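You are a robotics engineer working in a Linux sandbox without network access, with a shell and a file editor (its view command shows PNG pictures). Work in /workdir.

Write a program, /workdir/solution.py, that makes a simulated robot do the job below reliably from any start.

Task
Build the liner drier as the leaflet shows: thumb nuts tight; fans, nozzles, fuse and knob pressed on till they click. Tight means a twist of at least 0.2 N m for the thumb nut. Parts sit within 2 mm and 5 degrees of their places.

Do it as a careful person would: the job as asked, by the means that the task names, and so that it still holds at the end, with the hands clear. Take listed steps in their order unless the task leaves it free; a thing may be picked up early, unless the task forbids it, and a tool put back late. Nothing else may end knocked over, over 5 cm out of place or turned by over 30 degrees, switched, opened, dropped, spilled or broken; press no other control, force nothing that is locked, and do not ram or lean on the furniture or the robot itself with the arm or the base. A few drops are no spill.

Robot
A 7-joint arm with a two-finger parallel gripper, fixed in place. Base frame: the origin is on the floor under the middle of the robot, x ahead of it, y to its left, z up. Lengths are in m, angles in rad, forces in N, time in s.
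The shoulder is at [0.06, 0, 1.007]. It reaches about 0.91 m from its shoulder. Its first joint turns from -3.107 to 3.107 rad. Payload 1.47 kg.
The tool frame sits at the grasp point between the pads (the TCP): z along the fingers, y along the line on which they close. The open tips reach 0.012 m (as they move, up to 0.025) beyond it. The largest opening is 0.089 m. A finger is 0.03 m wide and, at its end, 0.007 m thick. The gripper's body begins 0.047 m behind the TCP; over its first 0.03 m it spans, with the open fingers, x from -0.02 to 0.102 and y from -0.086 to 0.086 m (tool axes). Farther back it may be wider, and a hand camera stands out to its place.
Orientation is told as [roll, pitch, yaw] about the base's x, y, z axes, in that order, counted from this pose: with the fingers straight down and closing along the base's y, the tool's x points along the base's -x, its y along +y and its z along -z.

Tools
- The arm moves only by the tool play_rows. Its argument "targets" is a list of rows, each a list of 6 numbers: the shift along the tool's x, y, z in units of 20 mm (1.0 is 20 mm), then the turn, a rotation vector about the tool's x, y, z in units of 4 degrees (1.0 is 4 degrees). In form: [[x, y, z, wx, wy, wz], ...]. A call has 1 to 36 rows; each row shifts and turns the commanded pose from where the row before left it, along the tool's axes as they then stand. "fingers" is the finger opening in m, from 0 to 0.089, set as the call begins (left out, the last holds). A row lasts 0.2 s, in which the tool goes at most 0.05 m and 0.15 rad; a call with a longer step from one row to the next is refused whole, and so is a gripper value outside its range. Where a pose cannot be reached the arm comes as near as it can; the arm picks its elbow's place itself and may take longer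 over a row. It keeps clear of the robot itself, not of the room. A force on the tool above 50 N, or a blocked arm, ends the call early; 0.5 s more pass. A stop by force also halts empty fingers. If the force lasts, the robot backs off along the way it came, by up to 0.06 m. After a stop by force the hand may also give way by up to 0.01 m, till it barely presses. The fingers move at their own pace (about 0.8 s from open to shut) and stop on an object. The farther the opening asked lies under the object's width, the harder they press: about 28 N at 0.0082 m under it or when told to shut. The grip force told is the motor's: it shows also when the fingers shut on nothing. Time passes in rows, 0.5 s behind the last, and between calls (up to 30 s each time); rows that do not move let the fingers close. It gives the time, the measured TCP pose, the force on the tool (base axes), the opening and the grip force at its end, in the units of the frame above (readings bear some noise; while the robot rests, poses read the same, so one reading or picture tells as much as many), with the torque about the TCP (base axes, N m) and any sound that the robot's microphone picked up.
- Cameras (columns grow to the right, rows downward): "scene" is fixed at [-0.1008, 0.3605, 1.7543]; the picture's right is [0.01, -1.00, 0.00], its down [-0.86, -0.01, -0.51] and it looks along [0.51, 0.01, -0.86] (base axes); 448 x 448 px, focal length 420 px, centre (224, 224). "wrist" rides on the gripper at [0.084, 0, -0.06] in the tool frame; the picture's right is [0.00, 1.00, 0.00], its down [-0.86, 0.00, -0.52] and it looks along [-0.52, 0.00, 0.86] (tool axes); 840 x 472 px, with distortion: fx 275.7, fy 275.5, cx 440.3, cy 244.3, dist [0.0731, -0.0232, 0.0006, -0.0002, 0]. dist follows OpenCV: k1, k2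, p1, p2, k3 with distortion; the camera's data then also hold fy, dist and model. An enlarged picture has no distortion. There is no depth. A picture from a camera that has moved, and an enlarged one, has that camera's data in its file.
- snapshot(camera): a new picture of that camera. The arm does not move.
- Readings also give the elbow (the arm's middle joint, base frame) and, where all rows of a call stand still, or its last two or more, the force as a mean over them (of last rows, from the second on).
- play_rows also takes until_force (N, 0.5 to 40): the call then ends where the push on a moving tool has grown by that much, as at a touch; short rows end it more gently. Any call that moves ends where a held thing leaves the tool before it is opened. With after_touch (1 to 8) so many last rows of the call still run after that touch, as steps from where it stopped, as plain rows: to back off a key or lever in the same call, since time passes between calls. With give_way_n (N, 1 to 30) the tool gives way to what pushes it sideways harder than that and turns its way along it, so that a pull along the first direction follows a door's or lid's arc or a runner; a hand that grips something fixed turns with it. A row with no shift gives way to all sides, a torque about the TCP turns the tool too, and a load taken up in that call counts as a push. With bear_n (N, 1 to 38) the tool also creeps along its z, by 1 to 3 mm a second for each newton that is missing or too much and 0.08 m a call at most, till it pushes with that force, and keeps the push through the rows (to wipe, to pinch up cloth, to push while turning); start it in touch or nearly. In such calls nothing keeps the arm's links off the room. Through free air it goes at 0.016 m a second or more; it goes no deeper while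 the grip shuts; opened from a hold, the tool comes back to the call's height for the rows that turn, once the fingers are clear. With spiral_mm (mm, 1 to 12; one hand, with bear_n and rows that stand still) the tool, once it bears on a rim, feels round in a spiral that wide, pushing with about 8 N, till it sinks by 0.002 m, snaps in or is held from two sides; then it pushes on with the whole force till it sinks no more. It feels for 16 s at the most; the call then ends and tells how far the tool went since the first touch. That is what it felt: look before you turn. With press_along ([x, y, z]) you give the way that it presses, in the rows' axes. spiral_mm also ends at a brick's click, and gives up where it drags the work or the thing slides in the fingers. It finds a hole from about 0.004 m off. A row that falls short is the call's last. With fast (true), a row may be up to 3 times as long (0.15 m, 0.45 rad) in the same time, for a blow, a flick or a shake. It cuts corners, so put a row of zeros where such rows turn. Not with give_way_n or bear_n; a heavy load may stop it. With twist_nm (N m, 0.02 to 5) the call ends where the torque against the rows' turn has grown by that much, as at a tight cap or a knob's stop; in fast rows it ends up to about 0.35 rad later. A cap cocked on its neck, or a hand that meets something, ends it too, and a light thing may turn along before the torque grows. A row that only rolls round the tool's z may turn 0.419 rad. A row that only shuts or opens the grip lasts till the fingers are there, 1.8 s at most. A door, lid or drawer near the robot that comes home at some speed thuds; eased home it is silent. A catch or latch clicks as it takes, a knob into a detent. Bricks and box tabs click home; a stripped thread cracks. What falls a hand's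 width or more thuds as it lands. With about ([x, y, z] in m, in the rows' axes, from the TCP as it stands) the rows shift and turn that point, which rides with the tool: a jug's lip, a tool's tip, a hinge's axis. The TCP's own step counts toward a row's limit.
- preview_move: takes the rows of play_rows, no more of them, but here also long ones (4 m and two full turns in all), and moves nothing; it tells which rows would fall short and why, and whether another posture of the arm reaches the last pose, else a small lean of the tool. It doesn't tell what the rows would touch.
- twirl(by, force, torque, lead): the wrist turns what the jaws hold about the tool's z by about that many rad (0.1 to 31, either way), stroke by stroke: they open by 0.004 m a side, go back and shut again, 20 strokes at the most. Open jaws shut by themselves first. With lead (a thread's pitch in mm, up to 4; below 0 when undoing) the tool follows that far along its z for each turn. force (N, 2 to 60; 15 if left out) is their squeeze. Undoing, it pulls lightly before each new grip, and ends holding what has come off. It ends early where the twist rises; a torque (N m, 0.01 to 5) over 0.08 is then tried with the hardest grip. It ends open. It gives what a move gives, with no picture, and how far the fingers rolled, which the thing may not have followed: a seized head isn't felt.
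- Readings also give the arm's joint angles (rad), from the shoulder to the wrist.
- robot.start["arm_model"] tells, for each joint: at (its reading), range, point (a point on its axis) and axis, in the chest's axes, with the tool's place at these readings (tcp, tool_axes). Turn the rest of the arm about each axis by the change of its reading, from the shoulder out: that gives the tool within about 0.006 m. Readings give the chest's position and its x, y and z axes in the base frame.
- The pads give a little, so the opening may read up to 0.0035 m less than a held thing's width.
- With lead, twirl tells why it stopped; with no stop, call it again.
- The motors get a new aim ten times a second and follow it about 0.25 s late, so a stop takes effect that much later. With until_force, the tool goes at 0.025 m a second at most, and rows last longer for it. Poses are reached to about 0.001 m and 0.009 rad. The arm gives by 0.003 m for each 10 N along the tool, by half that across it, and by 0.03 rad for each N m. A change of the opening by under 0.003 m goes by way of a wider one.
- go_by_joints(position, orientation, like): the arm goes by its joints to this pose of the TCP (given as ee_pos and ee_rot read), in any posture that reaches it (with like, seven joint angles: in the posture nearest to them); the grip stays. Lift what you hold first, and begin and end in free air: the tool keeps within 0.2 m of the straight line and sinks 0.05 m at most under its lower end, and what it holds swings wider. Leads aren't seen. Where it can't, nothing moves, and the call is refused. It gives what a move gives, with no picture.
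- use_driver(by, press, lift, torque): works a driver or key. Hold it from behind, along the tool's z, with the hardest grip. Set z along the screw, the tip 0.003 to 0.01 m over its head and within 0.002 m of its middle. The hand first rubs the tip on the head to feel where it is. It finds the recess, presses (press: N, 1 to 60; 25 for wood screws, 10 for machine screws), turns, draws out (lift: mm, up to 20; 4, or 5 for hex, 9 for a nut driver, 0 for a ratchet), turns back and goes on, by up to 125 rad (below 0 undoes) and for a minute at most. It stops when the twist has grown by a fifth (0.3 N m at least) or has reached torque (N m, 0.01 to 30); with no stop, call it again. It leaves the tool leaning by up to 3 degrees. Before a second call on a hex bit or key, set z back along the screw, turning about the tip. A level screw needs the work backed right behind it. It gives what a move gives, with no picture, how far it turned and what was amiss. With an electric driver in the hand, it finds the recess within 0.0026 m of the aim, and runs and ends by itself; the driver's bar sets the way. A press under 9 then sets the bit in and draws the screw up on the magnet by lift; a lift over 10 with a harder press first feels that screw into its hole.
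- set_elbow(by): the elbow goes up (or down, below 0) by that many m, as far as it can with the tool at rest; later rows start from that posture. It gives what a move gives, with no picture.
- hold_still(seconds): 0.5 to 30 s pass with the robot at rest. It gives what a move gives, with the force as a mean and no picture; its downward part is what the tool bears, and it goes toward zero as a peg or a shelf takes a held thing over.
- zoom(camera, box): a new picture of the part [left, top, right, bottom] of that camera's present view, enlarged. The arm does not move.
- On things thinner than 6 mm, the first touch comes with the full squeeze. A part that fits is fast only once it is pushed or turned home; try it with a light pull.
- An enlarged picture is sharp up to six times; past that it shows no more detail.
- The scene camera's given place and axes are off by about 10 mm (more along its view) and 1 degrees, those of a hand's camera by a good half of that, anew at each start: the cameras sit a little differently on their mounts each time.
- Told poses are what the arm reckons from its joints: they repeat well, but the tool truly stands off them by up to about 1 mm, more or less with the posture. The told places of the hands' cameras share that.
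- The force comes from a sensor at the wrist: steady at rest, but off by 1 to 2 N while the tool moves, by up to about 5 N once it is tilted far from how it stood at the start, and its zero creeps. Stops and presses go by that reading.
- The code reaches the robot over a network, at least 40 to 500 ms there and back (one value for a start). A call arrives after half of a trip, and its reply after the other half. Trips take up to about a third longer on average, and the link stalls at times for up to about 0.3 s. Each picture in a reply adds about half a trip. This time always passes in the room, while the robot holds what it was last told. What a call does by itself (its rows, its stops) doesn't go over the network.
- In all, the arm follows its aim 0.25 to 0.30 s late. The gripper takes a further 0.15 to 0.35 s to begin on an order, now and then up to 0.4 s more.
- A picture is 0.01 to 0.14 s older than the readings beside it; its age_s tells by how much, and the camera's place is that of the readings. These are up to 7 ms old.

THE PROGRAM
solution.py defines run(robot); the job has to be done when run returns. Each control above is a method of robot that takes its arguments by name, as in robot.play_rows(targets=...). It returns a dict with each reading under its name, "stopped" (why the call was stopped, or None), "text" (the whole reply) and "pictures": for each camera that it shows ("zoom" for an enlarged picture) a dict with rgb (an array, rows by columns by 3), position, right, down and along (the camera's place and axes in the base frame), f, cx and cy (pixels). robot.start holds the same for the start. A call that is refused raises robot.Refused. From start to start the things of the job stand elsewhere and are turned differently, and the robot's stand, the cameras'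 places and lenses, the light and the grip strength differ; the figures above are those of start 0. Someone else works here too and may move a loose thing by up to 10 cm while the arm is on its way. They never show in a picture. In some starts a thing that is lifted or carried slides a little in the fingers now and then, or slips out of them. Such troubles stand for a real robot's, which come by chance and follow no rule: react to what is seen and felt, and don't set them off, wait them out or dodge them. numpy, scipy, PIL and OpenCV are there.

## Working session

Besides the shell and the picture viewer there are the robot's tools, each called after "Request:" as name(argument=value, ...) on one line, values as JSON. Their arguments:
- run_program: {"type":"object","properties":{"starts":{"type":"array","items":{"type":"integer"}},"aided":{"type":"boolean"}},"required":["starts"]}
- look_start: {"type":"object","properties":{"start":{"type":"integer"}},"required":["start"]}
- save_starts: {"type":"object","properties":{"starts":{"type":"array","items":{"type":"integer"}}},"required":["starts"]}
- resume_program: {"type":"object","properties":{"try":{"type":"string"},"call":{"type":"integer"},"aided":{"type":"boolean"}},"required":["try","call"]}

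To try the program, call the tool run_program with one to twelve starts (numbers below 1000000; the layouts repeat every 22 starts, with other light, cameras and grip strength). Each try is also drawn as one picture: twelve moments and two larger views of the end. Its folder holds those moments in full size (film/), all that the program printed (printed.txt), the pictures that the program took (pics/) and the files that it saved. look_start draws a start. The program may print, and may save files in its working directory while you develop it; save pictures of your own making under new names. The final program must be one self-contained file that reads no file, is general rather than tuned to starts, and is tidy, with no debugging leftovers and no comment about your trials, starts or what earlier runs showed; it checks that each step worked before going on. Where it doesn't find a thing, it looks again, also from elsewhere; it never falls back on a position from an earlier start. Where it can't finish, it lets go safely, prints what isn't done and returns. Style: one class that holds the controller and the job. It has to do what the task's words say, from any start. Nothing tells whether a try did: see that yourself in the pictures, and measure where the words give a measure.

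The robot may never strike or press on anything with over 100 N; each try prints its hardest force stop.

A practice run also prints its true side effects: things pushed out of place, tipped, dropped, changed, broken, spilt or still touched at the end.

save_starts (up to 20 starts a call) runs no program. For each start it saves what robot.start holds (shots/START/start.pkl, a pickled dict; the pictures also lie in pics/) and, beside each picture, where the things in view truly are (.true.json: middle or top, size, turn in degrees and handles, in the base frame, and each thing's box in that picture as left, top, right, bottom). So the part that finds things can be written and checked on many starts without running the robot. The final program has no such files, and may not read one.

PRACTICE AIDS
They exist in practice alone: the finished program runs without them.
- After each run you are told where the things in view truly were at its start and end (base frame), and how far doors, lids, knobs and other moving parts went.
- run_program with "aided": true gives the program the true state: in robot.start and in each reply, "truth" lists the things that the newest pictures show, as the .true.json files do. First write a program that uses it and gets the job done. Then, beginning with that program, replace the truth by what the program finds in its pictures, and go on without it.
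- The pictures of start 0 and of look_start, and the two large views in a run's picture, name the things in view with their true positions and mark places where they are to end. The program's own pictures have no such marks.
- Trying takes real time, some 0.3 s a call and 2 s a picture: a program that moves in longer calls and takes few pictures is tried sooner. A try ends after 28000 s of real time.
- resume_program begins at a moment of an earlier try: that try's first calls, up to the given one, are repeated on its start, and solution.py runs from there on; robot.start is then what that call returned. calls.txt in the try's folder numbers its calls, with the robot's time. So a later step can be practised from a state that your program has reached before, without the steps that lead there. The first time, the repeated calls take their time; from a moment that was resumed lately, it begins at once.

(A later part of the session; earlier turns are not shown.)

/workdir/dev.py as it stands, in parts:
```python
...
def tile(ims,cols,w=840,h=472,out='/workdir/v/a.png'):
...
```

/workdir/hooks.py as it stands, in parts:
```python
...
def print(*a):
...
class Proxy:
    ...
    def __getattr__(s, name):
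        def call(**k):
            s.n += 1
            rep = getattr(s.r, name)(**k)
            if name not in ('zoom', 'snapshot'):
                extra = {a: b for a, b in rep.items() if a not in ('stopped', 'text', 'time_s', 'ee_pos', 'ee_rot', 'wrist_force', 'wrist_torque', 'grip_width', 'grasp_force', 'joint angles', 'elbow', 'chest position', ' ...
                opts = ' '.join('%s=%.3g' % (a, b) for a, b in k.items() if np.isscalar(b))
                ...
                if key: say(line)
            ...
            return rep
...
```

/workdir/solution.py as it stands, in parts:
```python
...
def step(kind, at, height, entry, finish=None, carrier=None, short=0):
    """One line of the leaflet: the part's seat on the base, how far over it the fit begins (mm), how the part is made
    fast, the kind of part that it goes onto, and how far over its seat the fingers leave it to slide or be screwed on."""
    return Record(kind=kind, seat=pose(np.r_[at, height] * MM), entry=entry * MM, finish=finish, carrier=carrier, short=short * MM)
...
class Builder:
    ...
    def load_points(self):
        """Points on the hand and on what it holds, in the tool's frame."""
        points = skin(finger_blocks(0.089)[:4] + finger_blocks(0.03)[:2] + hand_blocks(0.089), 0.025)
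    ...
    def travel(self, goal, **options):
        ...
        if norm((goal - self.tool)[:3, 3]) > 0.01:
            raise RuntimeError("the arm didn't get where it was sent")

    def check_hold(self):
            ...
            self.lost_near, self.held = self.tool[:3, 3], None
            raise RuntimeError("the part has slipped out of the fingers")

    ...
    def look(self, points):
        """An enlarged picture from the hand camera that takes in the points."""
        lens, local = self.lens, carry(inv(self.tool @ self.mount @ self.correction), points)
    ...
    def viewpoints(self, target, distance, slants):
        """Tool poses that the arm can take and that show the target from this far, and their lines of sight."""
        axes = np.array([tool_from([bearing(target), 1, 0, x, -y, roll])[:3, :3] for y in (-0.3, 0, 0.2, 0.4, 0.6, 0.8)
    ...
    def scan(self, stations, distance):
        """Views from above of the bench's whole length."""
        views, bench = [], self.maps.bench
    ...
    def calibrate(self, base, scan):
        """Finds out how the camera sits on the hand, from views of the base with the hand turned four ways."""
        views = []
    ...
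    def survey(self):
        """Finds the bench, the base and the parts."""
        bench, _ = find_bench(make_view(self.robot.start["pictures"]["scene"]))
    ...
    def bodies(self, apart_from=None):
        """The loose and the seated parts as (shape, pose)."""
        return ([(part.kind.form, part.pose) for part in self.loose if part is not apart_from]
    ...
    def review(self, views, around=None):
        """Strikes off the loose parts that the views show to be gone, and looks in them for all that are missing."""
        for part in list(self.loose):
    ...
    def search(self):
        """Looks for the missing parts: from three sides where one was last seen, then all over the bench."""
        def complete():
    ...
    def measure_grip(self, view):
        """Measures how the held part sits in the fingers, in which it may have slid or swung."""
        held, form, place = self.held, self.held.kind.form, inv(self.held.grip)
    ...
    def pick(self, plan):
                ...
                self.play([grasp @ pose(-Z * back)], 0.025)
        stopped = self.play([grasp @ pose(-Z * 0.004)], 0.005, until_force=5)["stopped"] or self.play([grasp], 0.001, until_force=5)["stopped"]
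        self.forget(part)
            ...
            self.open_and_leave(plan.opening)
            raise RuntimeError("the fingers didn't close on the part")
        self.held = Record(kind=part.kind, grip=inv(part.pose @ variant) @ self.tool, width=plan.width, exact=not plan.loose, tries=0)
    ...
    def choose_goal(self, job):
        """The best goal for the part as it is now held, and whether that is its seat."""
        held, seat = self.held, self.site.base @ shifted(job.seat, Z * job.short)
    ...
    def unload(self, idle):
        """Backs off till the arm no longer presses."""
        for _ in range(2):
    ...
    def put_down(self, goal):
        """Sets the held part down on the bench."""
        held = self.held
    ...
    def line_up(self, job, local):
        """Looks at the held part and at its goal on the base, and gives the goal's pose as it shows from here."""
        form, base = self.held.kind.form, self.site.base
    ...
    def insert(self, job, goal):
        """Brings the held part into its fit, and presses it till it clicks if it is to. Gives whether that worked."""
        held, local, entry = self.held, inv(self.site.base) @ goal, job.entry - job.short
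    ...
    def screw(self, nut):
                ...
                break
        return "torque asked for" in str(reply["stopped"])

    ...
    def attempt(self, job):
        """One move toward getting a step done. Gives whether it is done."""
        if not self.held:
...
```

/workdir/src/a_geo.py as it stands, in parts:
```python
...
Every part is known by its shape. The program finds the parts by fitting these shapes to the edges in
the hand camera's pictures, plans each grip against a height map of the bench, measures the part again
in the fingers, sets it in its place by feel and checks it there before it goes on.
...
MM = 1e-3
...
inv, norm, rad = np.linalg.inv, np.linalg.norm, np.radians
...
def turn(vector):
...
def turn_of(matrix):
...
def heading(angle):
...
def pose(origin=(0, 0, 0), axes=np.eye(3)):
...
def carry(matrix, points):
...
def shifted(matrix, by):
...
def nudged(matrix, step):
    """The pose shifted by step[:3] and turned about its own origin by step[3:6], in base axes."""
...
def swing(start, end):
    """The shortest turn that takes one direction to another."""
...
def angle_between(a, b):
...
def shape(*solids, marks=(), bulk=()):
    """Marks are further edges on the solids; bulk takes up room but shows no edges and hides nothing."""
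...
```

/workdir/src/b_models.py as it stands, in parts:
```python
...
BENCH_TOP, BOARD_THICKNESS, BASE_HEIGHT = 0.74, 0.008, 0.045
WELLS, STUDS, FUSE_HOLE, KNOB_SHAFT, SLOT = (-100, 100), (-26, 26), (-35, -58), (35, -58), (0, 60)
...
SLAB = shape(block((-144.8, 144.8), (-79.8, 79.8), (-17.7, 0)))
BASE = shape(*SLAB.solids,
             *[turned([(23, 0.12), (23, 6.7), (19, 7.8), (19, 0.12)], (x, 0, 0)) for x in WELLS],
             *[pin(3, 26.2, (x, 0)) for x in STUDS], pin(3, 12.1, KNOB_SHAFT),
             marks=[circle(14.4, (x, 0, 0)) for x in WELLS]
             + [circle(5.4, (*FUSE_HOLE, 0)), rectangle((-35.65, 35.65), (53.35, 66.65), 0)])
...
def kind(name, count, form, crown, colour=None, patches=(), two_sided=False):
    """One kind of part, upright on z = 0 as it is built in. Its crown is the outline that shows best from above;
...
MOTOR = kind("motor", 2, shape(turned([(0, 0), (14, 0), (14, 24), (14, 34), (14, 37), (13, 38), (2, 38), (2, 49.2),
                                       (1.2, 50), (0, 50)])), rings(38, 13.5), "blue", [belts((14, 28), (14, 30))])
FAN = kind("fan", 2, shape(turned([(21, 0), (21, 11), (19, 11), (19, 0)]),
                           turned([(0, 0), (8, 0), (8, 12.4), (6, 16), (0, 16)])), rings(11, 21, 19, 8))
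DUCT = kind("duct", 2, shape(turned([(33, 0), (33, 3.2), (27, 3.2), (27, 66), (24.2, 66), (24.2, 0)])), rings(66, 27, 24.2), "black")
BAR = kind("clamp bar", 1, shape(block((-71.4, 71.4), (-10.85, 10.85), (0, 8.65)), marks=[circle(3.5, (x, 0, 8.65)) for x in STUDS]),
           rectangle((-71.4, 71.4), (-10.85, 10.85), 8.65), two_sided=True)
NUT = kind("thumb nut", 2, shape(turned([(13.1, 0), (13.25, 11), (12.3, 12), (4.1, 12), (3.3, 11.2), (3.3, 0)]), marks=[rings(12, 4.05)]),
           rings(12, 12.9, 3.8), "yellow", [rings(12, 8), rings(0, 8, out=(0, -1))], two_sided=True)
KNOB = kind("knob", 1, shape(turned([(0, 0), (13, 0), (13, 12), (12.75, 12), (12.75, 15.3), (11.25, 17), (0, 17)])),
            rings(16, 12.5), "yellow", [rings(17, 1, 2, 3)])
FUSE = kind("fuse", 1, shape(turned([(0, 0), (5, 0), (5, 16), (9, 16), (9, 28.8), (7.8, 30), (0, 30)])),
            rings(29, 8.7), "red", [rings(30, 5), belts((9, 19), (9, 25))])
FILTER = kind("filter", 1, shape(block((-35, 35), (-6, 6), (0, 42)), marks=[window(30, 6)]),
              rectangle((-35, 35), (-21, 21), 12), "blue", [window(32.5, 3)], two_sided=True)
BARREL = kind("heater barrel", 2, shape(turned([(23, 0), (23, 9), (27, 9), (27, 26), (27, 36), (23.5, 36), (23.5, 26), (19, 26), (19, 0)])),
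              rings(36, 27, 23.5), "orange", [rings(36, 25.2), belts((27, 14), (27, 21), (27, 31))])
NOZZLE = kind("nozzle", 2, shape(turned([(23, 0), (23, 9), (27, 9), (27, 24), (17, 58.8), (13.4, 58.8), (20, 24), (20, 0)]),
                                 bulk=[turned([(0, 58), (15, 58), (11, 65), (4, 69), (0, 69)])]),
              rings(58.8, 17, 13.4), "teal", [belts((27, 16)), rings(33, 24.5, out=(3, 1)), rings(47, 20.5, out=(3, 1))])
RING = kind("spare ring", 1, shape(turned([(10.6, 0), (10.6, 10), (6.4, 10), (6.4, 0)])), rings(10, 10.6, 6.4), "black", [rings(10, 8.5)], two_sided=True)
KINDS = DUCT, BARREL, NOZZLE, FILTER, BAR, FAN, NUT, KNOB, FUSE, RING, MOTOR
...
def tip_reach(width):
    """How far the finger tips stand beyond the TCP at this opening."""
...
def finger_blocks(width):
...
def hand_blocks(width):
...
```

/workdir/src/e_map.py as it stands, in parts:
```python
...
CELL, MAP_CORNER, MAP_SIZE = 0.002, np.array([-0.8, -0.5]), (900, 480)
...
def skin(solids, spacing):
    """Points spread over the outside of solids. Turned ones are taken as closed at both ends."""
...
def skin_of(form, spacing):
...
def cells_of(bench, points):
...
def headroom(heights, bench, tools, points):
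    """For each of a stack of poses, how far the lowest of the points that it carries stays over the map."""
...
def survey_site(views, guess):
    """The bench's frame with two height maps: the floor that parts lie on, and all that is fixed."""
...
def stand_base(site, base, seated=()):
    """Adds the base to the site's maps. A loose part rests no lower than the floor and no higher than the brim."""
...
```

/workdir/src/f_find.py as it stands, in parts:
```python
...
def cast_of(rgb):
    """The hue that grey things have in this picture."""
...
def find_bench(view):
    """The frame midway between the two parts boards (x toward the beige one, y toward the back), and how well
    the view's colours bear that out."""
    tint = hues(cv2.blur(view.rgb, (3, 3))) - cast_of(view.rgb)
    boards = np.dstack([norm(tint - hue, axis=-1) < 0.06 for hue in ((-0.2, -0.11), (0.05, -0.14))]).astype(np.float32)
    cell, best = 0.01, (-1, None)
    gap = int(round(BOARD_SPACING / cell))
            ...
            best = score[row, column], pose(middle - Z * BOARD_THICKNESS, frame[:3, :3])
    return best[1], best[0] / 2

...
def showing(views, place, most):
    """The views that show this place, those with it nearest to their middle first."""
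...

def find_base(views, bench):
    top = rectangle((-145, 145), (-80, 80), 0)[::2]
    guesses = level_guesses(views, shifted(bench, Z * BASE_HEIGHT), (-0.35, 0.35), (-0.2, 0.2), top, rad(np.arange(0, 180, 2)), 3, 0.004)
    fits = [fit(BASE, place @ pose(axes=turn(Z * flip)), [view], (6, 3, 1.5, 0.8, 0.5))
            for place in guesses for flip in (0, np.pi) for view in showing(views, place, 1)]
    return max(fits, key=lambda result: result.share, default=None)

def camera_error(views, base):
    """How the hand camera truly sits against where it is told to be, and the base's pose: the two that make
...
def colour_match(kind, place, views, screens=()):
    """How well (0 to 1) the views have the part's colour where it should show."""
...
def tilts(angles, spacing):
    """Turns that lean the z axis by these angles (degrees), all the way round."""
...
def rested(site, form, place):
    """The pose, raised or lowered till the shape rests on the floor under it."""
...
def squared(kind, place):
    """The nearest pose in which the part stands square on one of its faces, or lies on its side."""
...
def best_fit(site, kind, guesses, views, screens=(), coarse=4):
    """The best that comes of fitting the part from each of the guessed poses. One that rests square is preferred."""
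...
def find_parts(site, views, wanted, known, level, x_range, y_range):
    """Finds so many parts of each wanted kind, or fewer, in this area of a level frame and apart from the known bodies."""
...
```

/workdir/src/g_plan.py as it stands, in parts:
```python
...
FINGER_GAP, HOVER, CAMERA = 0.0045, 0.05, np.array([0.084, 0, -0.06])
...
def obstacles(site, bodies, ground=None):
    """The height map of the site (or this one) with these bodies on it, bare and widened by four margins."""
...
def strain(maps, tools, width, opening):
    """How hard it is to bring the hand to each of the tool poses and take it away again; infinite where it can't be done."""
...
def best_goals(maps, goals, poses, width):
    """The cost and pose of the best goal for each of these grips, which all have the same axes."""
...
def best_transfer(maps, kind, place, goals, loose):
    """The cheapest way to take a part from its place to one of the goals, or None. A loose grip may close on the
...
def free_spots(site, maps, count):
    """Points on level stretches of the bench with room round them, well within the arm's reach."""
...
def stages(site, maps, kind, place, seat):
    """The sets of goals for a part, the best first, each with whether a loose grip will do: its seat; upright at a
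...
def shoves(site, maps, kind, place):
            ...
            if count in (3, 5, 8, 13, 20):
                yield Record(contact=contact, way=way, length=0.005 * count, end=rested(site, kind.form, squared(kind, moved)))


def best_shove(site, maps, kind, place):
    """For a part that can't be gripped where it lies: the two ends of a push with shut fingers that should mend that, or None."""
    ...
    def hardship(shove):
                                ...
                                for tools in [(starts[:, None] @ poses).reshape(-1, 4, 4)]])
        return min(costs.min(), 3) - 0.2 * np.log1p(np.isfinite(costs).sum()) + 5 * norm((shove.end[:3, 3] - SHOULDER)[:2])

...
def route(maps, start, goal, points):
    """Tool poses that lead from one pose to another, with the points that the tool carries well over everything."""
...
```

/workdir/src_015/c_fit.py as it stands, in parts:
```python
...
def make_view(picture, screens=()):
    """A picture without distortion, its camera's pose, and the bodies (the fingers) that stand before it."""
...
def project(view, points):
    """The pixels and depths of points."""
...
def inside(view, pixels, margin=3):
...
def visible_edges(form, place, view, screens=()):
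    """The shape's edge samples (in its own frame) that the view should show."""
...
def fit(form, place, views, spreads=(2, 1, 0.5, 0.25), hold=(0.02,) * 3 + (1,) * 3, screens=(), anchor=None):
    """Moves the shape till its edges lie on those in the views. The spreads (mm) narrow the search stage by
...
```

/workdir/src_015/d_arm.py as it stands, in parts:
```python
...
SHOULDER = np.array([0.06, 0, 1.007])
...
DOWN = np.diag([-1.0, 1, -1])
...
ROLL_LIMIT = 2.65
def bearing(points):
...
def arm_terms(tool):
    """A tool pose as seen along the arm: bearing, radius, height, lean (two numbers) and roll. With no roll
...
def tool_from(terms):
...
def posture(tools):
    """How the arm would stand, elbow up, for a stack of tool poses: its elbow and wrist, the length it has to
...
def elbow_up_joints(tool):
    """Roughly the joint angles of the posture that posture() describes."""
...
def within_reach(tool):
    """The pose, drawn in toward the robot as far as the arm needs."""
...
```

View /workdir/v/a.png

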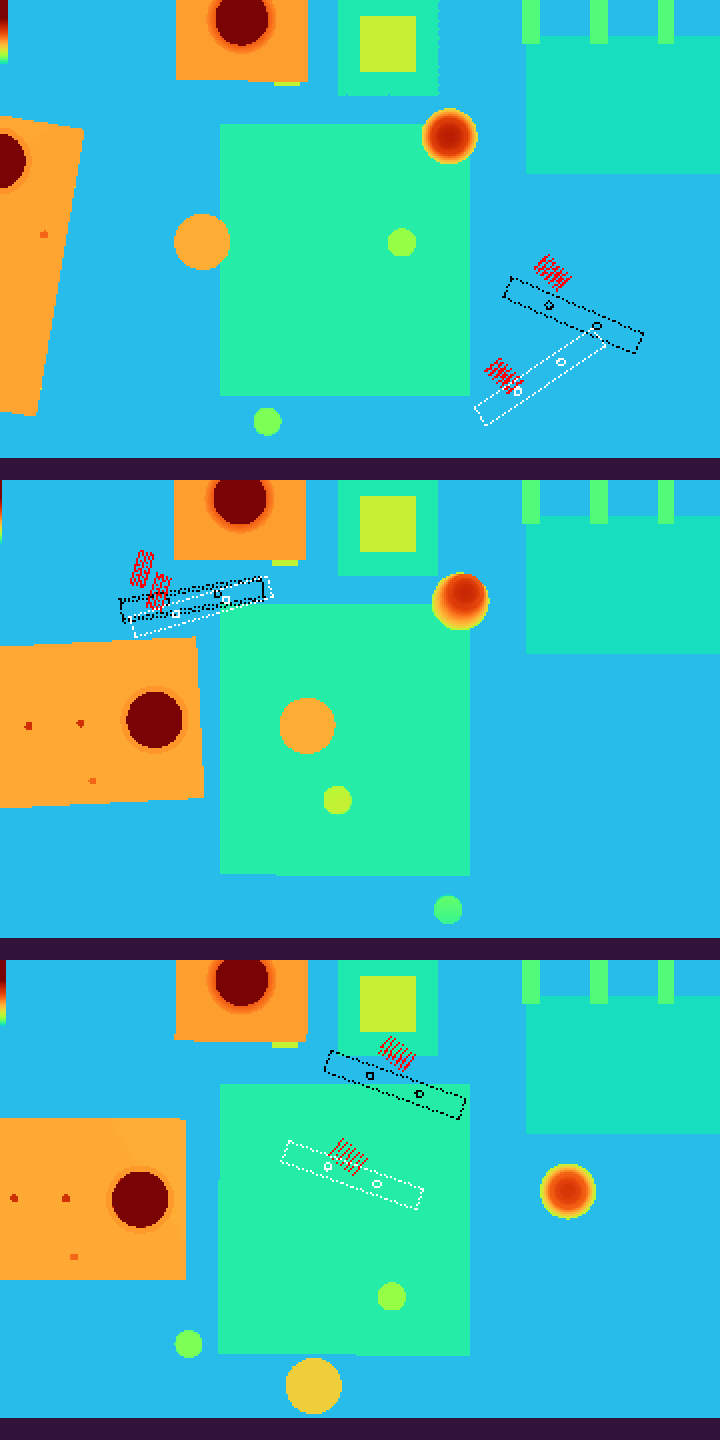

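```bash
cd /workdir && python3 - <<'E'
f='src/g_plan.py'; s=open(f).read()
a='''                yield Record(contact=contact, way=way, length=0.005 * count, end=rested(site, kind.form, squared(kind, moved)))
'''
b='''                end = squared(kind, moved)
                drop = carry(end, points)[:, 2].min() - site.bare_floor[cells_of(site.bench, middle)]
                yield Record(contact=contact, way=way, length=0.005 * count, end=shifted(end, -Z * drop))
'''
assert a in s; s=s.replace(a,b)
s=s.replace("return min(costs.min(), 3) - 0.2 * np.log1p(np.isfinite(costs).sum()) + 5 * norm((shove.end[:3, 3] - SHOULDER)[:2])","return min(costs.min(), 4) - 0.3 * np.log1p(np.isfinite(costs).sum()) + 3 * norm((shove.end[:3, 3] - SHOULDER)[:2])")
open(f,'w').write(s)
E
OMP_NUM_THREADS=1 timeout 550 python3 t28.py
cat > src/h_job.py <<'E'
# ---------------------------------------------------------------- the job

def step(kind, at, height, entry, finish=None, carrier=None, short=0):
    """One line of the leaflet: the part's seat on the base, how far over it the fit begins (mm), how the part is made
    fast, the kind of part that it goes onto, and how far over its seat the fingers leave it to slide or be screwed on."""
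    return Record(kind=kind, seat=pose(np.r_[at, height] * MM), entry=entry * MM, finish=finish, carrier=carrier, short=short * MM)


STEPS = [*[step(MOTOR, (x, 0), -17.7, 17.7, short=7) for x in WELLS],
         *[step(FAN, (x, 0), 20.3, 12, "click", MOTOR) for x in WELLS],
         *[step(DUCT, (x, 0), 0, 7.8) for x in WELLS],
         step(BAR, (0, 0), 4, 22.2),
         *[step(NUT, (x, 0), 12.8, 13.4, "screw", short=5) for x in STUDS],
         step(KNOB, KNOB_SHAFT, 0.5, 11.6, "click"), step(FUSE, FUSE_HOLE, -16, 16, "click"), step(FILTER, SLOT, -17.7, 17.7),
         *[step(BARREL, (x, 0), 57.5, 8.5, None, DUCT) for x in WELLS],
         *[step(NOZZLE, (x, 0), 85.5, 8.5, "click", BARREL) for x in WELLS]]
SCANS = (np.linspace(-0.43, 0.6, 9), 0.4), (np.linspace(-0.47, 0.68, 12), 0.33)
GIVE = np.array([0.15, 0.15, 0.3]) * MM
NUT_TORQUE, NUT_PITCH = 0.3, 1.0
MOVES_PER_STEP = 20


class Builder:
    """The controller and the job. A RuntimeError is a mishap that another attempt may mend; a LookupError ends the job."""

    def __init__(self, robot):
        self.robot, self.clicked = robot, False
        self.site = self.maps = self.cast = self.held = self.lost_near = None
        self.loose, self.seated = [], []
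        self.note(robot.start)
        self.lens = robot.start["pictures"]["wrist"]
        self.mount, self.correction = inv(self.tool) @ make_view(self.lens).told, np.eye(4)

    # -------- moving

    def note(self, reply):
        self.tool = pose(reply["ee_pos"], Rotation.from_euler("xyz", reply["ee_rot"]).as_matrix() @ DOWN)
        self.width, self.elbow, self.force = reply["grip_width"], reply["elbow"], np.array(reply["wrist_force"])
        self.clicked |= any(sound in str(reply.get("heard")) for sound in ("snap", "click"))
        return reply

    def play(self, path, stride=0.04, **options):
        """Goes through the poses in straight lines, in rows no longer than stride. Tells whether a touch ended that."""
        rows, last = [], self.tool
        for target in path:
            change = np.r_[(target - last)[:3, 3], turn_of(target @ inv(last))]
            count = int(max(norm(change[:3]) / stride, norm(change[3:]) / 0.13) * 0.999) + 1
            for _ in range(count):
                move, last = inv(last) @ nudged(last, change / count), nudged(last, change / count)
                rows.append(np.r_[move[:3, 3] / 0.02, turn_of(move) / rad(4)].tolist())
        for first in range(0, len(rows), 36):
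            stopped = self.note(self.robot.play_rows(targets=rows[first:first + 36], **options))["stopped"]
            self.check_hold()
            if stopped and not options.keys() & {"until_force", "bear_n"}:
                self.regain()
                raise RuntimeError(f"the arm was stopped: {stopped}")
            if stopped:
                return True
        return False

    def settle(self, goal):
        """Takes up the joints' play, to stand as exactly as may be at a pose close by."""
        for _ in range(3):
            if norm((goal - self.tool)[:3, 3]) > 0.0004 or norm(turn_of(goal @ inv(self.tool))) > 0.01:
                self.play([goal], 0.005)

    def set_fingers(self, opening):
        self.note(self.robot.play_rows(targets=[[0] * 6], fingers=min(opening, 0.089)))

    def load_points(self):
        """Points on the hand and on what it holds, in the tool's frame."""
        points = skin(finger_blocks(0.089)[:4] + finger_blocks(0.03)[:2] + hand_blocks(0.089), 0.025)
        return np.vstack([points, carry(inv(self.held.grip), skin_of(self.held.kind.form, 0.008))]) if self.held else points

    def travel(self, goal, opening=None):
        """Takes the tool to a pose, over all that is on the bench. Empty fingers go to the opening on the way."""
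        goal, options = within_reach(goal), {} if self.held or opening is None else {"fingers": opening}
        self.play(route(self.maps, self.tool, goal, self.load_points()), **options)
        if posture(self.tool[None]).elbow[0, 2] > self.elbow[2] + 0.012:
            self.note(self.robot.set_elbow(by=0.15))
        if norm((goal - self.tool)[:3, 3]) > 0.01:
            self.regain()
            raise RuntimeError("the arm didn't get where it was sent")

    def check_hold(self):
        if self.held and self.width < 0.5 * self.held.width:
            self.lost_near, self.held = self.held_body()[1][:3, 3], None
            raise RuntimeError("the part has slipped out of the fingers")

    def regain(self):
        """Lifts the tool gently clear of the bench and takes up the posture that the plans count on."""
        if self.tool[2, 3] < 1.0:
            self.play([within_reach(shifted(self.tool, Z * (1.02 - self.tool[2, 3])))], 0.01, until_force=20)
        terms = arm_terms(self.tool)
        home = tool_from([terms[0], 0.42, 1.08, 0, 0, np.clip(terms[5], -1.5, 1.5)])
        try:
            self.note(self.robot.go_by_joints(position=home[:3, 3].tolist(), like=np.array(elbow_up_joints(home)).tolist(),
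                                              orientation=Rotation.from_matrix(home[:3, :3] @ DOWN).as_euler("xyz").tolist()))
        except self.robot.Refused:
            self.note(self.robot.set_elbow(by=0.3))

    # -------- taking pictures

    def look(self, points):
        """An enlarged picture from the hand camera that takes in the points."""
        lens, local = self.lens, carry(inv(self.tool @ self.mount @ self.correction), points)
        flat = np.clip(local[:, :2] / np.maximum(local[:, 2:], 0.01), -1.5, 1.5)
        square = np.sum(flat ** 2, axis=1, keepdims=True)
        pixels = flat * (1 + lens["dist"][0] * square + lens["dist"][1] * square ** 2) * lens["f"] + [lens["cx"], lens["cy"]]
        size = np.array(lens["rgb"].shape[1::-1])
        low, high = np.clip(pixels.min(axis=0), 0, size), np.clip(pixels.max(axis=0), 0, size)
        half = size / 2 * max(np.max((high - low) / size), 1 / 6)
        middle = np.clip((low + high) / 2, half, size - half)
        box = np.rint(np.r_[middle - half, middle + half]).astype(int).tolist()
        view = make_view(self.robot.zoom(camera="wrist", box=box)["pictures"]["zoom"], [(shape(*finger_blocks(self.width)), self.tool)])
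        view.camera, view.cast = view.told @ self.correction, self.cast
        return view

    def look_at(self, bodies, margin):
        points = np.vstack([carry(place, skin_of(form, 0.008)) for form, place in bodies])
        return self.look(np.vstack([points + axis * margin for axis in (X, -X, Y, -Y)]))

    def look_around(self, point, radius):
        return self.look(point + heading(np.arange(12) * np.pi / 6) * radius)

    def viewpoints(self, target, distance, slants):
        """Tool poses that the arm can take and that show the target from this far, and their lines of sight."""
        axes = np.array([tool_from([bearing(target), 1, 0, x, -y, roll])[:3, :3] for y in (-0.3, 0, 0.2, 0.4, 0.6, 0.8)
                         for x in (-0.3, 0, 0.3) for roll in np.linspace(-2.4, 2.4, 17)] * len(slants))
        slants = np.repeat(slants, len(axes) // len(slants))
        sights = axes[:, :, 2] * np.cos(slants)[:, None] - axes[:, :, 0] * np.sin(slants)[:, None]
        tools = np.array([pose(target - distance * sight - frame @ self.mount[:3, 3], frame) for sight, frame in zip(sights, axes)])
        arm = posture(tools)
        good = (arm.spare > 0.015) & (arm.span > 0.27) & (np.abs(arm.roll) < ROLL_LIMIT) & (arm.twist < 0.9) & (arm.bend > 0.3)
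        good &= (norm(tools[:, :2, 3] - SHOULDER[:2], axis=1) > 0.24) & (headroom(self.maps.wide, self.maps.bench, tools, self.load_points()) > 0.03)
        return tools[good], sights[good]

    def effort(self, tools):
        return 0.5 * Rotation.from_matrix(self.tool[:3, :3].T @ tools[:, :3, :3]).magnitude() + angle_between(tools[:, :3, 2], -Z)

    def circle_over(self, target, distance, count):
        """Takes the camera to so many places from which it sees the target, each from another side, and yields at each."""
        (tools, sights), used = self.viewpoints(target, distance, (0.15, 0.35)), []
        for _ in range(count if len(tools) else 0):
            cost = 0.3 * self.effort(tools) + 2 * np.abs(angle_between(sights, -Z) - 0.3 * bool(used))
            choice = (cost + sum(3 * np.maximum(0.45 - angle_between(sights, sight), 0) for sight in used)).argmin()
            used.append(sights[choice])
            self.travel(tools[choice], 0.089)
            yield

    def scan(self, stations, distance):
        """Views from above of the bench's whole length."""
        views, bench = [], self.maps.bench
        for station in stations[::-1] if carry(inv(bench), self.tool[:3, 3])[0] > 0 else stations:
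            tools, sights = self.viewpoints(carry(bench, X * station), distance, (0.1, 0.22))
            if len(tools):
                cost = 2 * angle_between(sights, -Z) - 3 * np.abs(tools[:, :3, 1] @ bench[:3, 1]) + 0.3 * self.effort(tools)
                self.travel(tools[cost.argmin()], 0.089)
                views.append(self.look(carry(bench, X * station + np.array([X * 0.15, -X * 0.15, Y * 0.27, -Y * 0.27]))))
        return views

    # -------- keeping track of things

    def calibrate(self, base, scan):
        """Finds out how the camera sits on the hand, from views of the base with the hand turned four ways."""
        views, self.correction = [], np.eye(4)
        for roll, lean, slant in ((2.2, 0, 0.4), (0.8, 0.45, 0.45), (-0.8, 0, 0.4), (-2.2, 0.3, 0.4)):
            tools, _ = self.viewpoints(base[:3, 3], 0.25, (slant,))
            if len(tools):
                terms = np.array([arm_terms(tool) for tool in tools])
                self.travel(tools[(np.abs(terms[:, 5] - roll) + 2 * norm(terms[:, 3:5] - [0, -lean], axis=1)).argmin()])
                views.append(self.look(carry(base, np.array([[x, y, 0] for x in (-0.125, 0.125) for y in (-0.06, 0.06)]))))
        result = camera_error(views + showing(scan, base, 2), base)
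        self.correction = result.error
        for view in scan:
            view.camera = view.told @ self.correction
        return result

    def survey(self):
        """Finds the bench, the base and the parts."""
        bench = find_bench(make_view(self.robot.start["pictures"]["scene"]))
        if bench is None:
            self.regain()
            bench = find_bench(make_view(self.robot.snapshot(camera="scene")["pictures"]["scene"]))
        if bench is None:
            raise LookupError("the bench with the parts isn't to be seen")
        back = np.arange(MAP_SIZE[1], dtype=np.float32) * CELL + MAP_CORNER[1]
        self.maps = Record(bench=bench, wide=np.tile(np.clip(BENCH_TOP + (back - 0.17) * 2.5, 0.86, 1.1), (MAP_SIZE[0], 1)))
        self.regain()
        for stations, distance in SCANS:
            self.correction = np.eye(4)
            views = self.scan(stations, distance)
            self.cast = np.median([cast_of(view.rgb) for view in views], axis=0)
            for view in views:
                view.cast = self.cast
            base = find_base(views, bench)
            result = base and self.calibrate(base.pose, views)
            if result and result.views >= 3:
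                self.site = survey_site(views, bench)
                stand_base(self.site, result.base)
                self.review(views)
                return self.search()
        raise LookupError("the drier's base isn't to be found")

    def bodies(self, apart_from=None):
        """The loose and the seated parts as (shape, pose)."""
        return [(part.kind.form, part.pose) for part in self.loose if part is not apart_from] + self.built(self.site.base)

    def built(self, base, apart_from=None):
        return [(job.kind.form, base @ job.seat) for job in self.seated if job is not apart_from]

    def remap(self):
        stand_base(self.site, self.site.base, self.built(self.site.base))
        self.maps = obstacles(self.site, self.bodies())

    def missing(self):
        known = [part.kind for part in self.loose + self.seated + [self.held] if part]
        return {kind.name: kind.count - sum(other is kind for other in known) for kind in KINDS}

    def all_found(self):
        return not any(count for name, count in self.missing().items() if name != RING.name)

    def review(self, views, around=None):
        """Strikes off the loose parts that the views show to be gone, and looks in them for all that are missing."""
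        site = self.site
        for part in list(self.loose):
            form, screens = part.kind.form, self.bodies(part) + [(SLAB, site.base), *site.tall]
            clear = [view for view in views if inside(view, project(view, carry(part.pose, skin_of(form, 0.008)))[0]).all()
                     and len(visible_edges(form, part.pose, view, screens)) > 0.4 * len(form.edges)]
            if clear and max(fit(form, part.pose, [view], (1.5, 0.8, 0.5), (0.002,) * 3 + (0.1,) * 3, screens).share for view in clear) < 0.27:
                self.forget(part)
        area = [(-0.5, 0.75), (-0.22, 0.3)] if around is None else [(middle - 0.22, middle + 0.22) for middle in carry(inv(site.bench), around)[:2]]
        if any(self.missing().values()):
            self.loose += find_parts(site, views, self.missing(), self.bodies(), shifted(site.bench, Z * 0.004), *area)
        if not self.all_found() and len(views) > 1:
            self.loose += find_parts(site, views, {**self.missing(), RING.name: 0}, self.bodies(), site.base, (-0.15, 0.15), (-0.085, 0.085))
        self.remap()

    def forget(self, part):
        self.loose = [other for other in self.loose if other is not part]
        self.lost_near = part.pose[:3, 3]

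    def search(self):
        """Looks for the missing parts: from three sides where one was last seen, then all over the bench."""
        if self.lost_near is not None and not self.all_found():
            views, around = [], np.r_[self.lost_near[:2], BENCH_TOP]
            for _ in self.circle_over(around, 0.33, 3):
                views.append(self.look_around(around, 0.17))
                if len(views) > 1:
                    self.review(views, around)
                if self.all_found():
                    break
        for stations, distance in SCANS:
            if not self.all_found():
                self.review(self.scan(stations, distance))
        self.lost_near = None

    def locate(self, part, views):
        """Measures a loose part again, and forgets it if it isn't there. Tells whether it lies about as it was thought to."""
        form, middle = part.kind.form, pose(part.kind.form.middle)
        leans = tilts([15, 30], 30) if part.kind.round else [turn(part.pose[:3, 0] * angle) for angle in rad([-25, -12, 12, 25])]
        guesses = [rested(self.site, form, nudged(part.pose @ middle, np.r_[0, 0, 0, turn_of(lean)]) @ inv(middle)) for lean in leans]
        seen = best_fit(self.site, part.kind, [part.pose] + guesses * (len(views) == 1), views, self.bodies(part) + [(SLAB, self.site.base)], 3)
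        points = np.array([form.low, form.high]) * (Z if part.kind.round else 1)
        same = seen.share > 0.3 and norm(carry(seen.pose, points) - carry(part.pose, points), axis=1).max() < 0.006
        if seen.share > 0.3:
            part.pose, part.share = seen.pose, seen.share
        else:
            self.forget(part)
        if not same:
            self.remap()
        return same

    def held_body(self):
        return self.held.kind.form, self.tool @ inv(self.held.grip)

    def measure_grip(self, view=None):
        """Measures how the held part sits in the fingers, in which it may have slid or swung."""
        held, form, place = self.held, self.held.kind.form, inv(self.held.grip)
        view = view or self.look_at([self.held_body()], 0.012)
        screens = [(screen, inv(self.tool) @ at) for screen, at in view.screens + [(SLAB, self.site.base)] + self.built(self.site.base)]
        view = Record(**{**vars(view), "camera": inv(self.tool) @ view.camera, "screens": screens})
        pads, down = Z * (tip_reach(held.width) - 0.006), -self.tool[2, :3] * [1, 0, 1]
        guesses = [pose(pads + down * slide) @ pose(axes=turn(Y * angle)) @ pose(-pads) @ place
                   for slide in (0, 0.004, 0.008, 0.012, -0.004) for angle in rad([0, -12, 12, -25, 25])]
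        hold = np.array([0.001, 0.0005, 0.001, 0.02, 0.03, 0.02]) * (1 if held.exact else 8)
        rough = sorted((fit(form, guess, [view], (2, 1), 2 * hold) for guess in guesses), key=lambda result: -result.share)
        same, *others = [fit(form, guess, [view], (1, 0.5, 0.25, 0.15), hold) for guess in [place] + [result.pose for result in rough[:3]]]
        best = max(others, key=lambda result: result.share)
        seen = best if best.share > 1.15 * same.share else same
        held.grip = inv(seen.pose)
        return seen

    def measure_base(self, views):
        """The base's pose as the views show it. If it has been moved, the maps follow."""
        screens = self.bodies() + ([self.held_body()] if self.held else [])
        seen = fit(BASE, self.site.base, views, (2, 1, 0.5, 0.25), (0.01, 0.01, 0.001, 0.004, 0.004, 0.1), screens)
        if seen.share < 0.4:
            self.refind_base()
            raise RuntimeError("the base wasn't where it was thought to be")
        if norm(carry(seen.pose, SLAB.edges[:, :3]) - carry(self.site.base, SLAB.edges[:, :3]), axis=1).max() > 0.003:
            self.site.base = seen.pose
            self.remap()
        return seen.pose

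    def refind_base(self):
        middle = self.site.base[:3, 3]
        views = [self.look_around(middle, 0.25) for _ in self.circle_over(middle, 0.38, 3)]
        seen = find_base(views, self.site.bench, self.built)
        if not seen:
            raise LookupError("the drier's base isn't to be found")
        self.site.base = fit(BASE, seen.pose, views, (2, 1, 0.5), screens=self.built(seen.pose)).pose
        self.remap()

    def inspect(self, job, views, guesses):
        """The step's part as the views show it near its seat, with whether it sits there as it should."""
        base = self.measure_base(views)
        screens, hold = self.built(base, job) + [(SLAB, base)], (0.001, 0.001, 0.005, 0.05, 0.05, 0.05)
        fits = [fit(job.kind.form, base @ guess, views, (3, 1.5, 0.8, 0.4, 0.2), hold, screens) for guess in guesses]
        seen = max(fits, key=lambda result: result.share * (1.15 if result is fits[0] else 1))
        error, share = inv(base @ job.seat) @ seen.pose, seen.share * colour_match(job.kind, seen.pose, views, screens)
        home = share > 0.35 and np.abs(error[:3, 3]).max() < 0.0023 and angle_between(error[:3, 2], Z) < rad(4.5)
        return Record(kind=job.kind, pose=seen.pose, share=share, home=home)

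    def check_seat(self, job):
        """Looks whether the step's part sits in its place: from where the hand is, and then from two more sides."""
        def pictures():
            return [self.look_at([(SLAB, self.site.base)], 0.005), self.look_at([(job.kind.form, self.site.base @ job.seat)], 0.015)]

        seen = self.inspect(job, pictures(), [job.seat])
        if not seen.home:
            views = [view for _ in self.circle_over(carry(self.site.base, job.seat[:3, 3]), 0.25, 2) for view in pictures()]
            guesses = [shifted(job.seat, Z * job.entry * share) @ pose(axes=lean) for share in (0, 0.5, 1) for lean in tilts([0, 12], 18)]
            seen = self.inspect(job, views, guesses)
        return seen

    # -------- handling loose parts

    def plan(self, job):
        """The part to take for this step and the way to move it, or None if none can be gripped where it lies."""
        parts = [part for part in self.loose if part.kind is job.kind]
        maps = [obstacles(self.site, self.bodies(part)) for part in parts]
        seat = self.site.base @ shifted(job.seat, Z * job.short)
        for choices in zip_longest(*[stages(self.site, others, job.kind, part.pose, seat) for part, others in zip(parts, maps)]):
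            plans = [(best_transfer(others, job.kind, part.pose, *choice), part, others) for part, others, choice in zip(parts, maps, choices) if choice]
            plans = [Record(**vars(plan), part=part, maps=others) for plan, part, others in plans if plan]
            if plans:
                return min(plans, key=lambda plan: plan.cost)
        return None

    def approach(self, part, tool, opening):
        """Goes to a pose short of the tool's, and looks whether the part and those round it lie as they did.
        Gives the close view if they do."""
        self.travel(tool @ pose(-Z * 0.11), opening)
        self.review([self.look_around(part.pose[:3, 3], 0.14)], part.pose[:3, 3])
        view = self.lost_near is None and self.look_at([(part.kind.form, part.pose)], 0.012)
        return view and self.locate(part, [view]) and view

    def shove(self, job):
        """Pushes a part with the shut finger tips to where it can be gripped."""
        for part in self.loose:
            plan = part.kind is job.kind and best_shove(self.site, obstacles(self.site, self.bodies(part)), part.kind, part.pose)
            if plan:
                break
        else:
            raise LookupError(f"the {job.kind.name} can't be reached")
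        if self.approach(part, plan.start, 0):
            self.play([shifted(plan.start, Z * 0.03)], 0.025)
            if self.play([plan.start], 0.003, until_force=4):
                self.play([shifted(self.tool, Z * 0.002)])
            self.play([shifted(self.tool, (plan.end - plan.start)[:3, 3])], 0.004, until_force=8)
            self.forget(part)
            self.play([shifted(self.tool, Z * 0.003 - plan.way * 0.005), shifted(self.tool, Z * HOVER - plan.way * 0.005)], 0.015)

    def pick(self, plan):
        """Takes the part up as planned, unless what it sees on the way calls for another plan."""
        part, variant = plan.part, inv(plan.part.pose) @ plan.start

        def grasp():
            return part.pose @ variant @ plan.grip

        def clear():
            return np.isfinite(strain(plan.maps, shifted(grasp(), Z * 0.0005)[None], plan.width, plan.opening)[0])

        view = self.approach(part, grasp(), plan.opening)
        if not view or not clear():
            return
        self.play([grasp() @ pose(-Z * HOVER)], 0.025)
        if not self.locate(part, [view, self.look_at([(part.kind.form, part.pose)], 0.012)]) or not clear():
            return
        touched = self.play([grasp() @ pose(-Z * 0.004)], 0.005, until_force=5) or self.play([grasp()], 0.001, until_force=5)
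        self.forget(part)
        if not touched or norm((grasp() - self.tool)[:3, 3]) < 0.002:
            self.set_fingers(0)
        if abs(self.width - plan.width + 0.001) > (0.008 if plan.loose else 0.0035):
            self.set_fingers(plan.opening)
            self.withdraw()
            raise RuntimeError("the fingers didn't close on the part")
        self.held = Record(kind=part.kind, grip=inv(part.pose @ variant) @ self.tool, width=plan.width, exact=not plan.loose, tries=0)
        self.maps, self.lost_near = plan.maps, None
        self.play([shifted(self.tool, Z * 0.01), shifted(self.tool, Z * HOVER)], 0.015)
        self.measure_grip()

    def choose_goal(self, job, seat_too):
        """The best goal for the part as it is now held, and whether that is its seat."""
        held, seat = self.held, self.site.base @ shifted(job.seat, Z * job.short)
        for goals, _ in islice(stages(self.site, self.maps, held.kind, self.held_body()[1], seat), 0 if seat_too else 1, None):
            for lift in (0.001,) if goals.final else (0.001, 0.005):
                costs, ends = best_goals(self.maps, Record(**{**vars(goals), "poses": pose(Z * lift) @ goals.poses}), held.grip[None], held.width)
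                if np.isfinite(costs[0]):
                    return shifted(ends[0], -Z * 0.001), goals.final
        spot = next(iter(free_spots(self.site, self.maps, 1)), self.tool[:3, 3])
        place = turn(Z * (bearing(spot) - bearing(self.tool[:3, 3]))) @ self.held_body()[1][:3, :3]
        return rested(self.site, held.kind.form, pose(spot - place @ held.kind.form.middle, place)), False

    def unload(self, idle):
        """Backs off till the arm no longer presses."""
        for _ in range(2):
            push = (self.force - idle) @ self.tool[:3, :3]
            if norm(push) > 2.5:
                self.play([self.tool @ pose(push * GIVE)])

    def let_go(self):
        opening, self.held = max(self.width, self.held.width) + 2 * FINGER_GAP, None
        for _ in range(3):
            if self.width < min(opening, 0.089) - 0.003:
                self.set_fingers(opening)

    def withdraw(self):
        self.play([self.tool @ pose(-Z * 0.01), self.tool @ pose(-Z * HOVER)], 0.015)

    def put_down(self, goal):
        """Sets the held part down on the bench."""
        held = self.held
        self.travel(shifted(goal, Z * 0.03) @ held.grip)
        self.measure_grip()
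        tool, idle = goal @ held.grip, self.force
        if norm(turn_of(tool @ inv(self.tool))) > 0.3:
            raise RuntimeError("the part has swung in the fingers")
        if not self.play([shifted(tool, Z * 0.004)], 0.004, until_force=4):
            self.play([shifted(tool, -Z * 0.001)], 0.001, until_force=3)
        self.unload(idle)
        self.loose.append(Record(kind=held.kind, pose=rested(self.site, held.kind.form, squared(held.kind, self.held_body()[1]))))
        self.let_go()
        self.remap()
        self.withdraw()

    # -------- building parts in

    def line_up(self, job, local):
        """Looks at the held part and at its goal on the base, and gives the goal's pose as it shows from here."""
        form, base = self.held.kind.form, self.site.base
        views = [self.look_at([(SLAB, base)], 0.005), self.look_at([self.held_body(), (form, shifted(base @ local, Z * (job.entry - job.short)))], 0.008)]
        self.measure_grip(views[1])
        base = self.measure_base(views)
        goal = base @ local
        for other in self.seated:
            if other.kind is job.carrier and norm((other.seat - local)[:2, 3]) < 0.01:
                seen = fit(other.kind.form, base @ other.seat, views, (1, 0.5, 0.25), (0.001, 0.001, 1e-4, 0.003, 0.003, 0.01), [self.held_body(), (SLAB, base)])
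                goal = shifted(goal, (seen.pose[:3, 3] - goal[:3, 3]) * [1, 1, 0])
        return goal

    def press(self, force, **options):
        """Bears straight down with this force."""
        self.play([self.tool] * 6, bear_n=force, press_along=(-self.tool[2, :3]).tolist(), **options)

    def insert(self, job, goal):
        """Brings the held part into its fit, and presses it till it clicks if it is to. Gives whether that worked."""
        held, local, entry = self.held, inv(self.site.base) @ goal, job.entry - job.short
        clear = max(entry + 0.02, 0.012 - headroom(self.maps.near, self.site.bench, goal[None], skin_of(held.kind.form, 0.004))[0])
        held.tries, self.clicked = held.tries + 1, False
        self.travel(shifted(goal, Z * clear) @ held.grip)
        goal = self.line_up(job, local)
        tool = goal @ held.grip
        if norm(turn_of(tool @ inv(self.tool))) > 0.1 or np.isinf(strain(self.maps, shifted(tool, Z * 0.002)[None], held.width, round(held.width + 2 * FINGER_GAP, 3))[0]):
            return False

        def gap():
            return (self.held_body()[1] - goal)[2, 3]

        self.play([shifted(tool, Z * clear)])
        idle = self.force
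        if not self.play([shifted(tool, Z * (entry + 0.002))], 0.004, until_force=4):
            self.settle(shifted(tool, Z * (entry + 0.002)))
            self.play([shifted(tool, -Z * (0 if job.kind is MOTOR else 0.003))], 0.001, until_force=4)
        if abs(gap() - entry) < 0.004:
            self.press(8, spiral_mm=3)
        if gap() > 0.003 and not self.clicked:
            self.measure_grip()
        if job.finish == "click" and (self.clicked or gap() < entry - 0.003):
            for force in (8, 12, 16):
                if force == 8 or not self.clicked:
                    self.press(force)
        self.unload(idle)
        if self.clicked if job.finish == "click" else gap() < max(0.003, entry - 0.008):
            return True
        self.play([shifted(self.tool, Z * (max(entry - gap(), 0) + 0.005))], 0.005)
        return False

    def screw(self, job):
        """Takes a new hold of the nut on its stud, high enough for the fingers to pass the ducts, and turns it.
        Gives whether it came tight."""
        width, nut = self.held.width, self.held_body()[1]
        self.let_go()
        self.settle(pose(nut[:3, 3] + Z * (0.004 + tip_reach(width)), swing(self.tool[:3, 2], -Z) @ self.tool[:3, :3]))
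        for _ in range(6):
            stopped = self.note(self.robot.twirl(by=30, force=15, torque=NUT_TORQUE, lead=NUT_PITCH))["stopped"]
            if stopped:
                break
        if self.width < width + 0.004:
            self.set_fingers(width + 2 * FINGER_GAP)
        return "torque asked for" in str(stopped)

    def judge(self, job, fast):
        """Looks at the seat after the part has left the fingers. A part that isn't home and fast counts as loose again."""
        self.lost_near = carry(self.site.base, job.seat[:3, 3])
        seen = self.check_seat(job)
        done = fast and (seen.home or job.finish == "click")
        if done:
            self.seated.append(job)
        elif seen.share > 0.4:
            self.loose.append(seen)
        if done or seen.share > 0.4:
            self.lost_near = None
        self.remap()
        return done

    def attempt(self, job):
        """One move toward getting a step done. Gives whether it is done."""
        if not self.held:
            at_seat = self.lost_near is not None and norm((self.lost_near - carry(self.site.base, job.seat[:3, 3]))[:2]) < 0.015
            if at_seat and self.missing()[job.kind.name] and self.judge(job, self.clicked if job.finish == "click" else not job.finish):
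                return True
            if self.lost_near is not None:
                self.search()
            if not any(part.kind is job.kind for part in self.loose):
                raise LookupError(f"no {job.kind.name} is to be found")
            self.clicked, plan = False, self.plan(job)
            self.pick(plan) if plan else self.shove(job)
        if not self.held:
            return False
        goal, final = self.choose_goal(job, self.held.tries < 3)
        if not final:
            self.put_down(goal)
        if not final or not self.insert(job, goal):
            return False
        fast = self.screw(job) if job.finish == "screw" else self.let_go() or True
        self.lost_near = carry(self.site.base, job.seat[:3, 3])
        self.withdraw()
        return self.judge(job, fast)

    def do(self, job):
        for _ in range(MOVES_PER_STEP):
            try:
                if self.attempt(job):
                    return
            except (RuntimeError, self.robot.Refused) as mishap:
                print(f"{job.kind.name}: {mishap}")
        raise LookupError(f"the {job.kind.name} wouldn't go into its place")

    def out_of_place(self):
        """The steps whose parts can be seen and no longer sit in their places."""
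        middle = self.site.base[:3, 3]
        views = [self.look_at(self.built(self.site.base) + [(SLAB, self.site.base)], 0.005) for _ in self.circle_over(middle, 0.3, 2)]
        return [job for job in self.seated if job.kind not in (MOTOR, FAN) and not self.inspect(job, views, [job.seat]).home]

    def stand_clear(self, job):
        """Sets down what is still in the fingers, and lifts the hand away from the work."""
        for _ in range(3):
            try:
                if self.held:
                    self.put_down(self.choose_goal(job, False)[0])
                return self.regain()
            except (RuntimeError, self.robot.Refused) as mishap:
                print(f"standing clear: {mishap}")

    def build(self):
        job, amiss = None, []
        try:
            self.survey()
            for job in STEPS:
                self.do(job)
            amiss = self.out_of_place()
        except (LookupError, RuntimeError, self.robot.Refused) as trouble:
            print(f"Stopped: {trouble}.")
        self.stand_clear(job)
        undone = [job.kind.name for job in amiss + STEPS[len(self.seated):]]
        print(f"Not in place: {', '.join(undone)}." if undone else "The liner drier is built.")


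def run(robot):
    Builder(robot).build()
E
python3 - <<'E'
def sub(f, a, b):
    s = open(f).read(); assert s.count(a) == 1, (f, a); open(f, 'w').write(s.replace(a, b))
f='/workdir/src/f_find.py'
sub(f,'''toward the back), and how well
    the view's colours bear that out."""''','''toward the back), or None."""''')
sub(f,"cell, best = 0.01, (-1, None)","cell, best = 0.01, (0.4, None)")
sub(f,"return best[1], best[0] / 2","return best[1]")
sub(f,'''def find_base(views, bench):
''','''def find_base(views, bench, built=lambda base: ()):
    """The best fit of the base, or None. built gives the bodies that stand on a base at some pose."""
''')
sub(f,'''    fits = [fit(BASE, place @ pose(axes=turn(Z * flip)), [view], (6, 3, 1.5, 0.8, 0.5))
            for place in guesses for flip in (0, np.pi) for view in showing(views, place, 1)]
    return max(fits, key=lambda result: result.share, default=None)''','''    fits = [fit(BASE, place, [view], (6, 3, 1.5, 0.8, 0.5), screens=built(place)) for guess in guesses
            for place in (guess, guess @ pose(axes=turn(Z * np.pi))) for view in showing(views, place, 1)]
    return max((result for result in fits if result.share > 0.35), key=lambda result: result.share, default=None)''')
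E
grep -n "find_bench\|find_base" *.py | grep -v "^solution\|^old_job" | cut -c1-140
```

```text
8 shove [-0.209  0.792  0.769 -0.008 -0.393 -1.33 ] len 0.114 1.9s
8 plan 0 0.87 [-0.0182  0.      0.0284] 0.2s
10 shove [ 0.375  0.72   0.775  0.004 -0.131 -0.751] len 0.029 1.1s
10 plan 0 2.11 [-0.0283  0.      0.0291] 0.3s
15 shove [ 0.127  0.83   0.775 -0.01  -0.524  1.552] len 0.114 1.4s
15 plan 0 0.88 [0.     0.     0.0275] 0.2s
t3.py:5:    B,sc=find_bench(v)
t5.py:5:    r=find_base(d['views'],d['bench']); t1=time.time()-t
```

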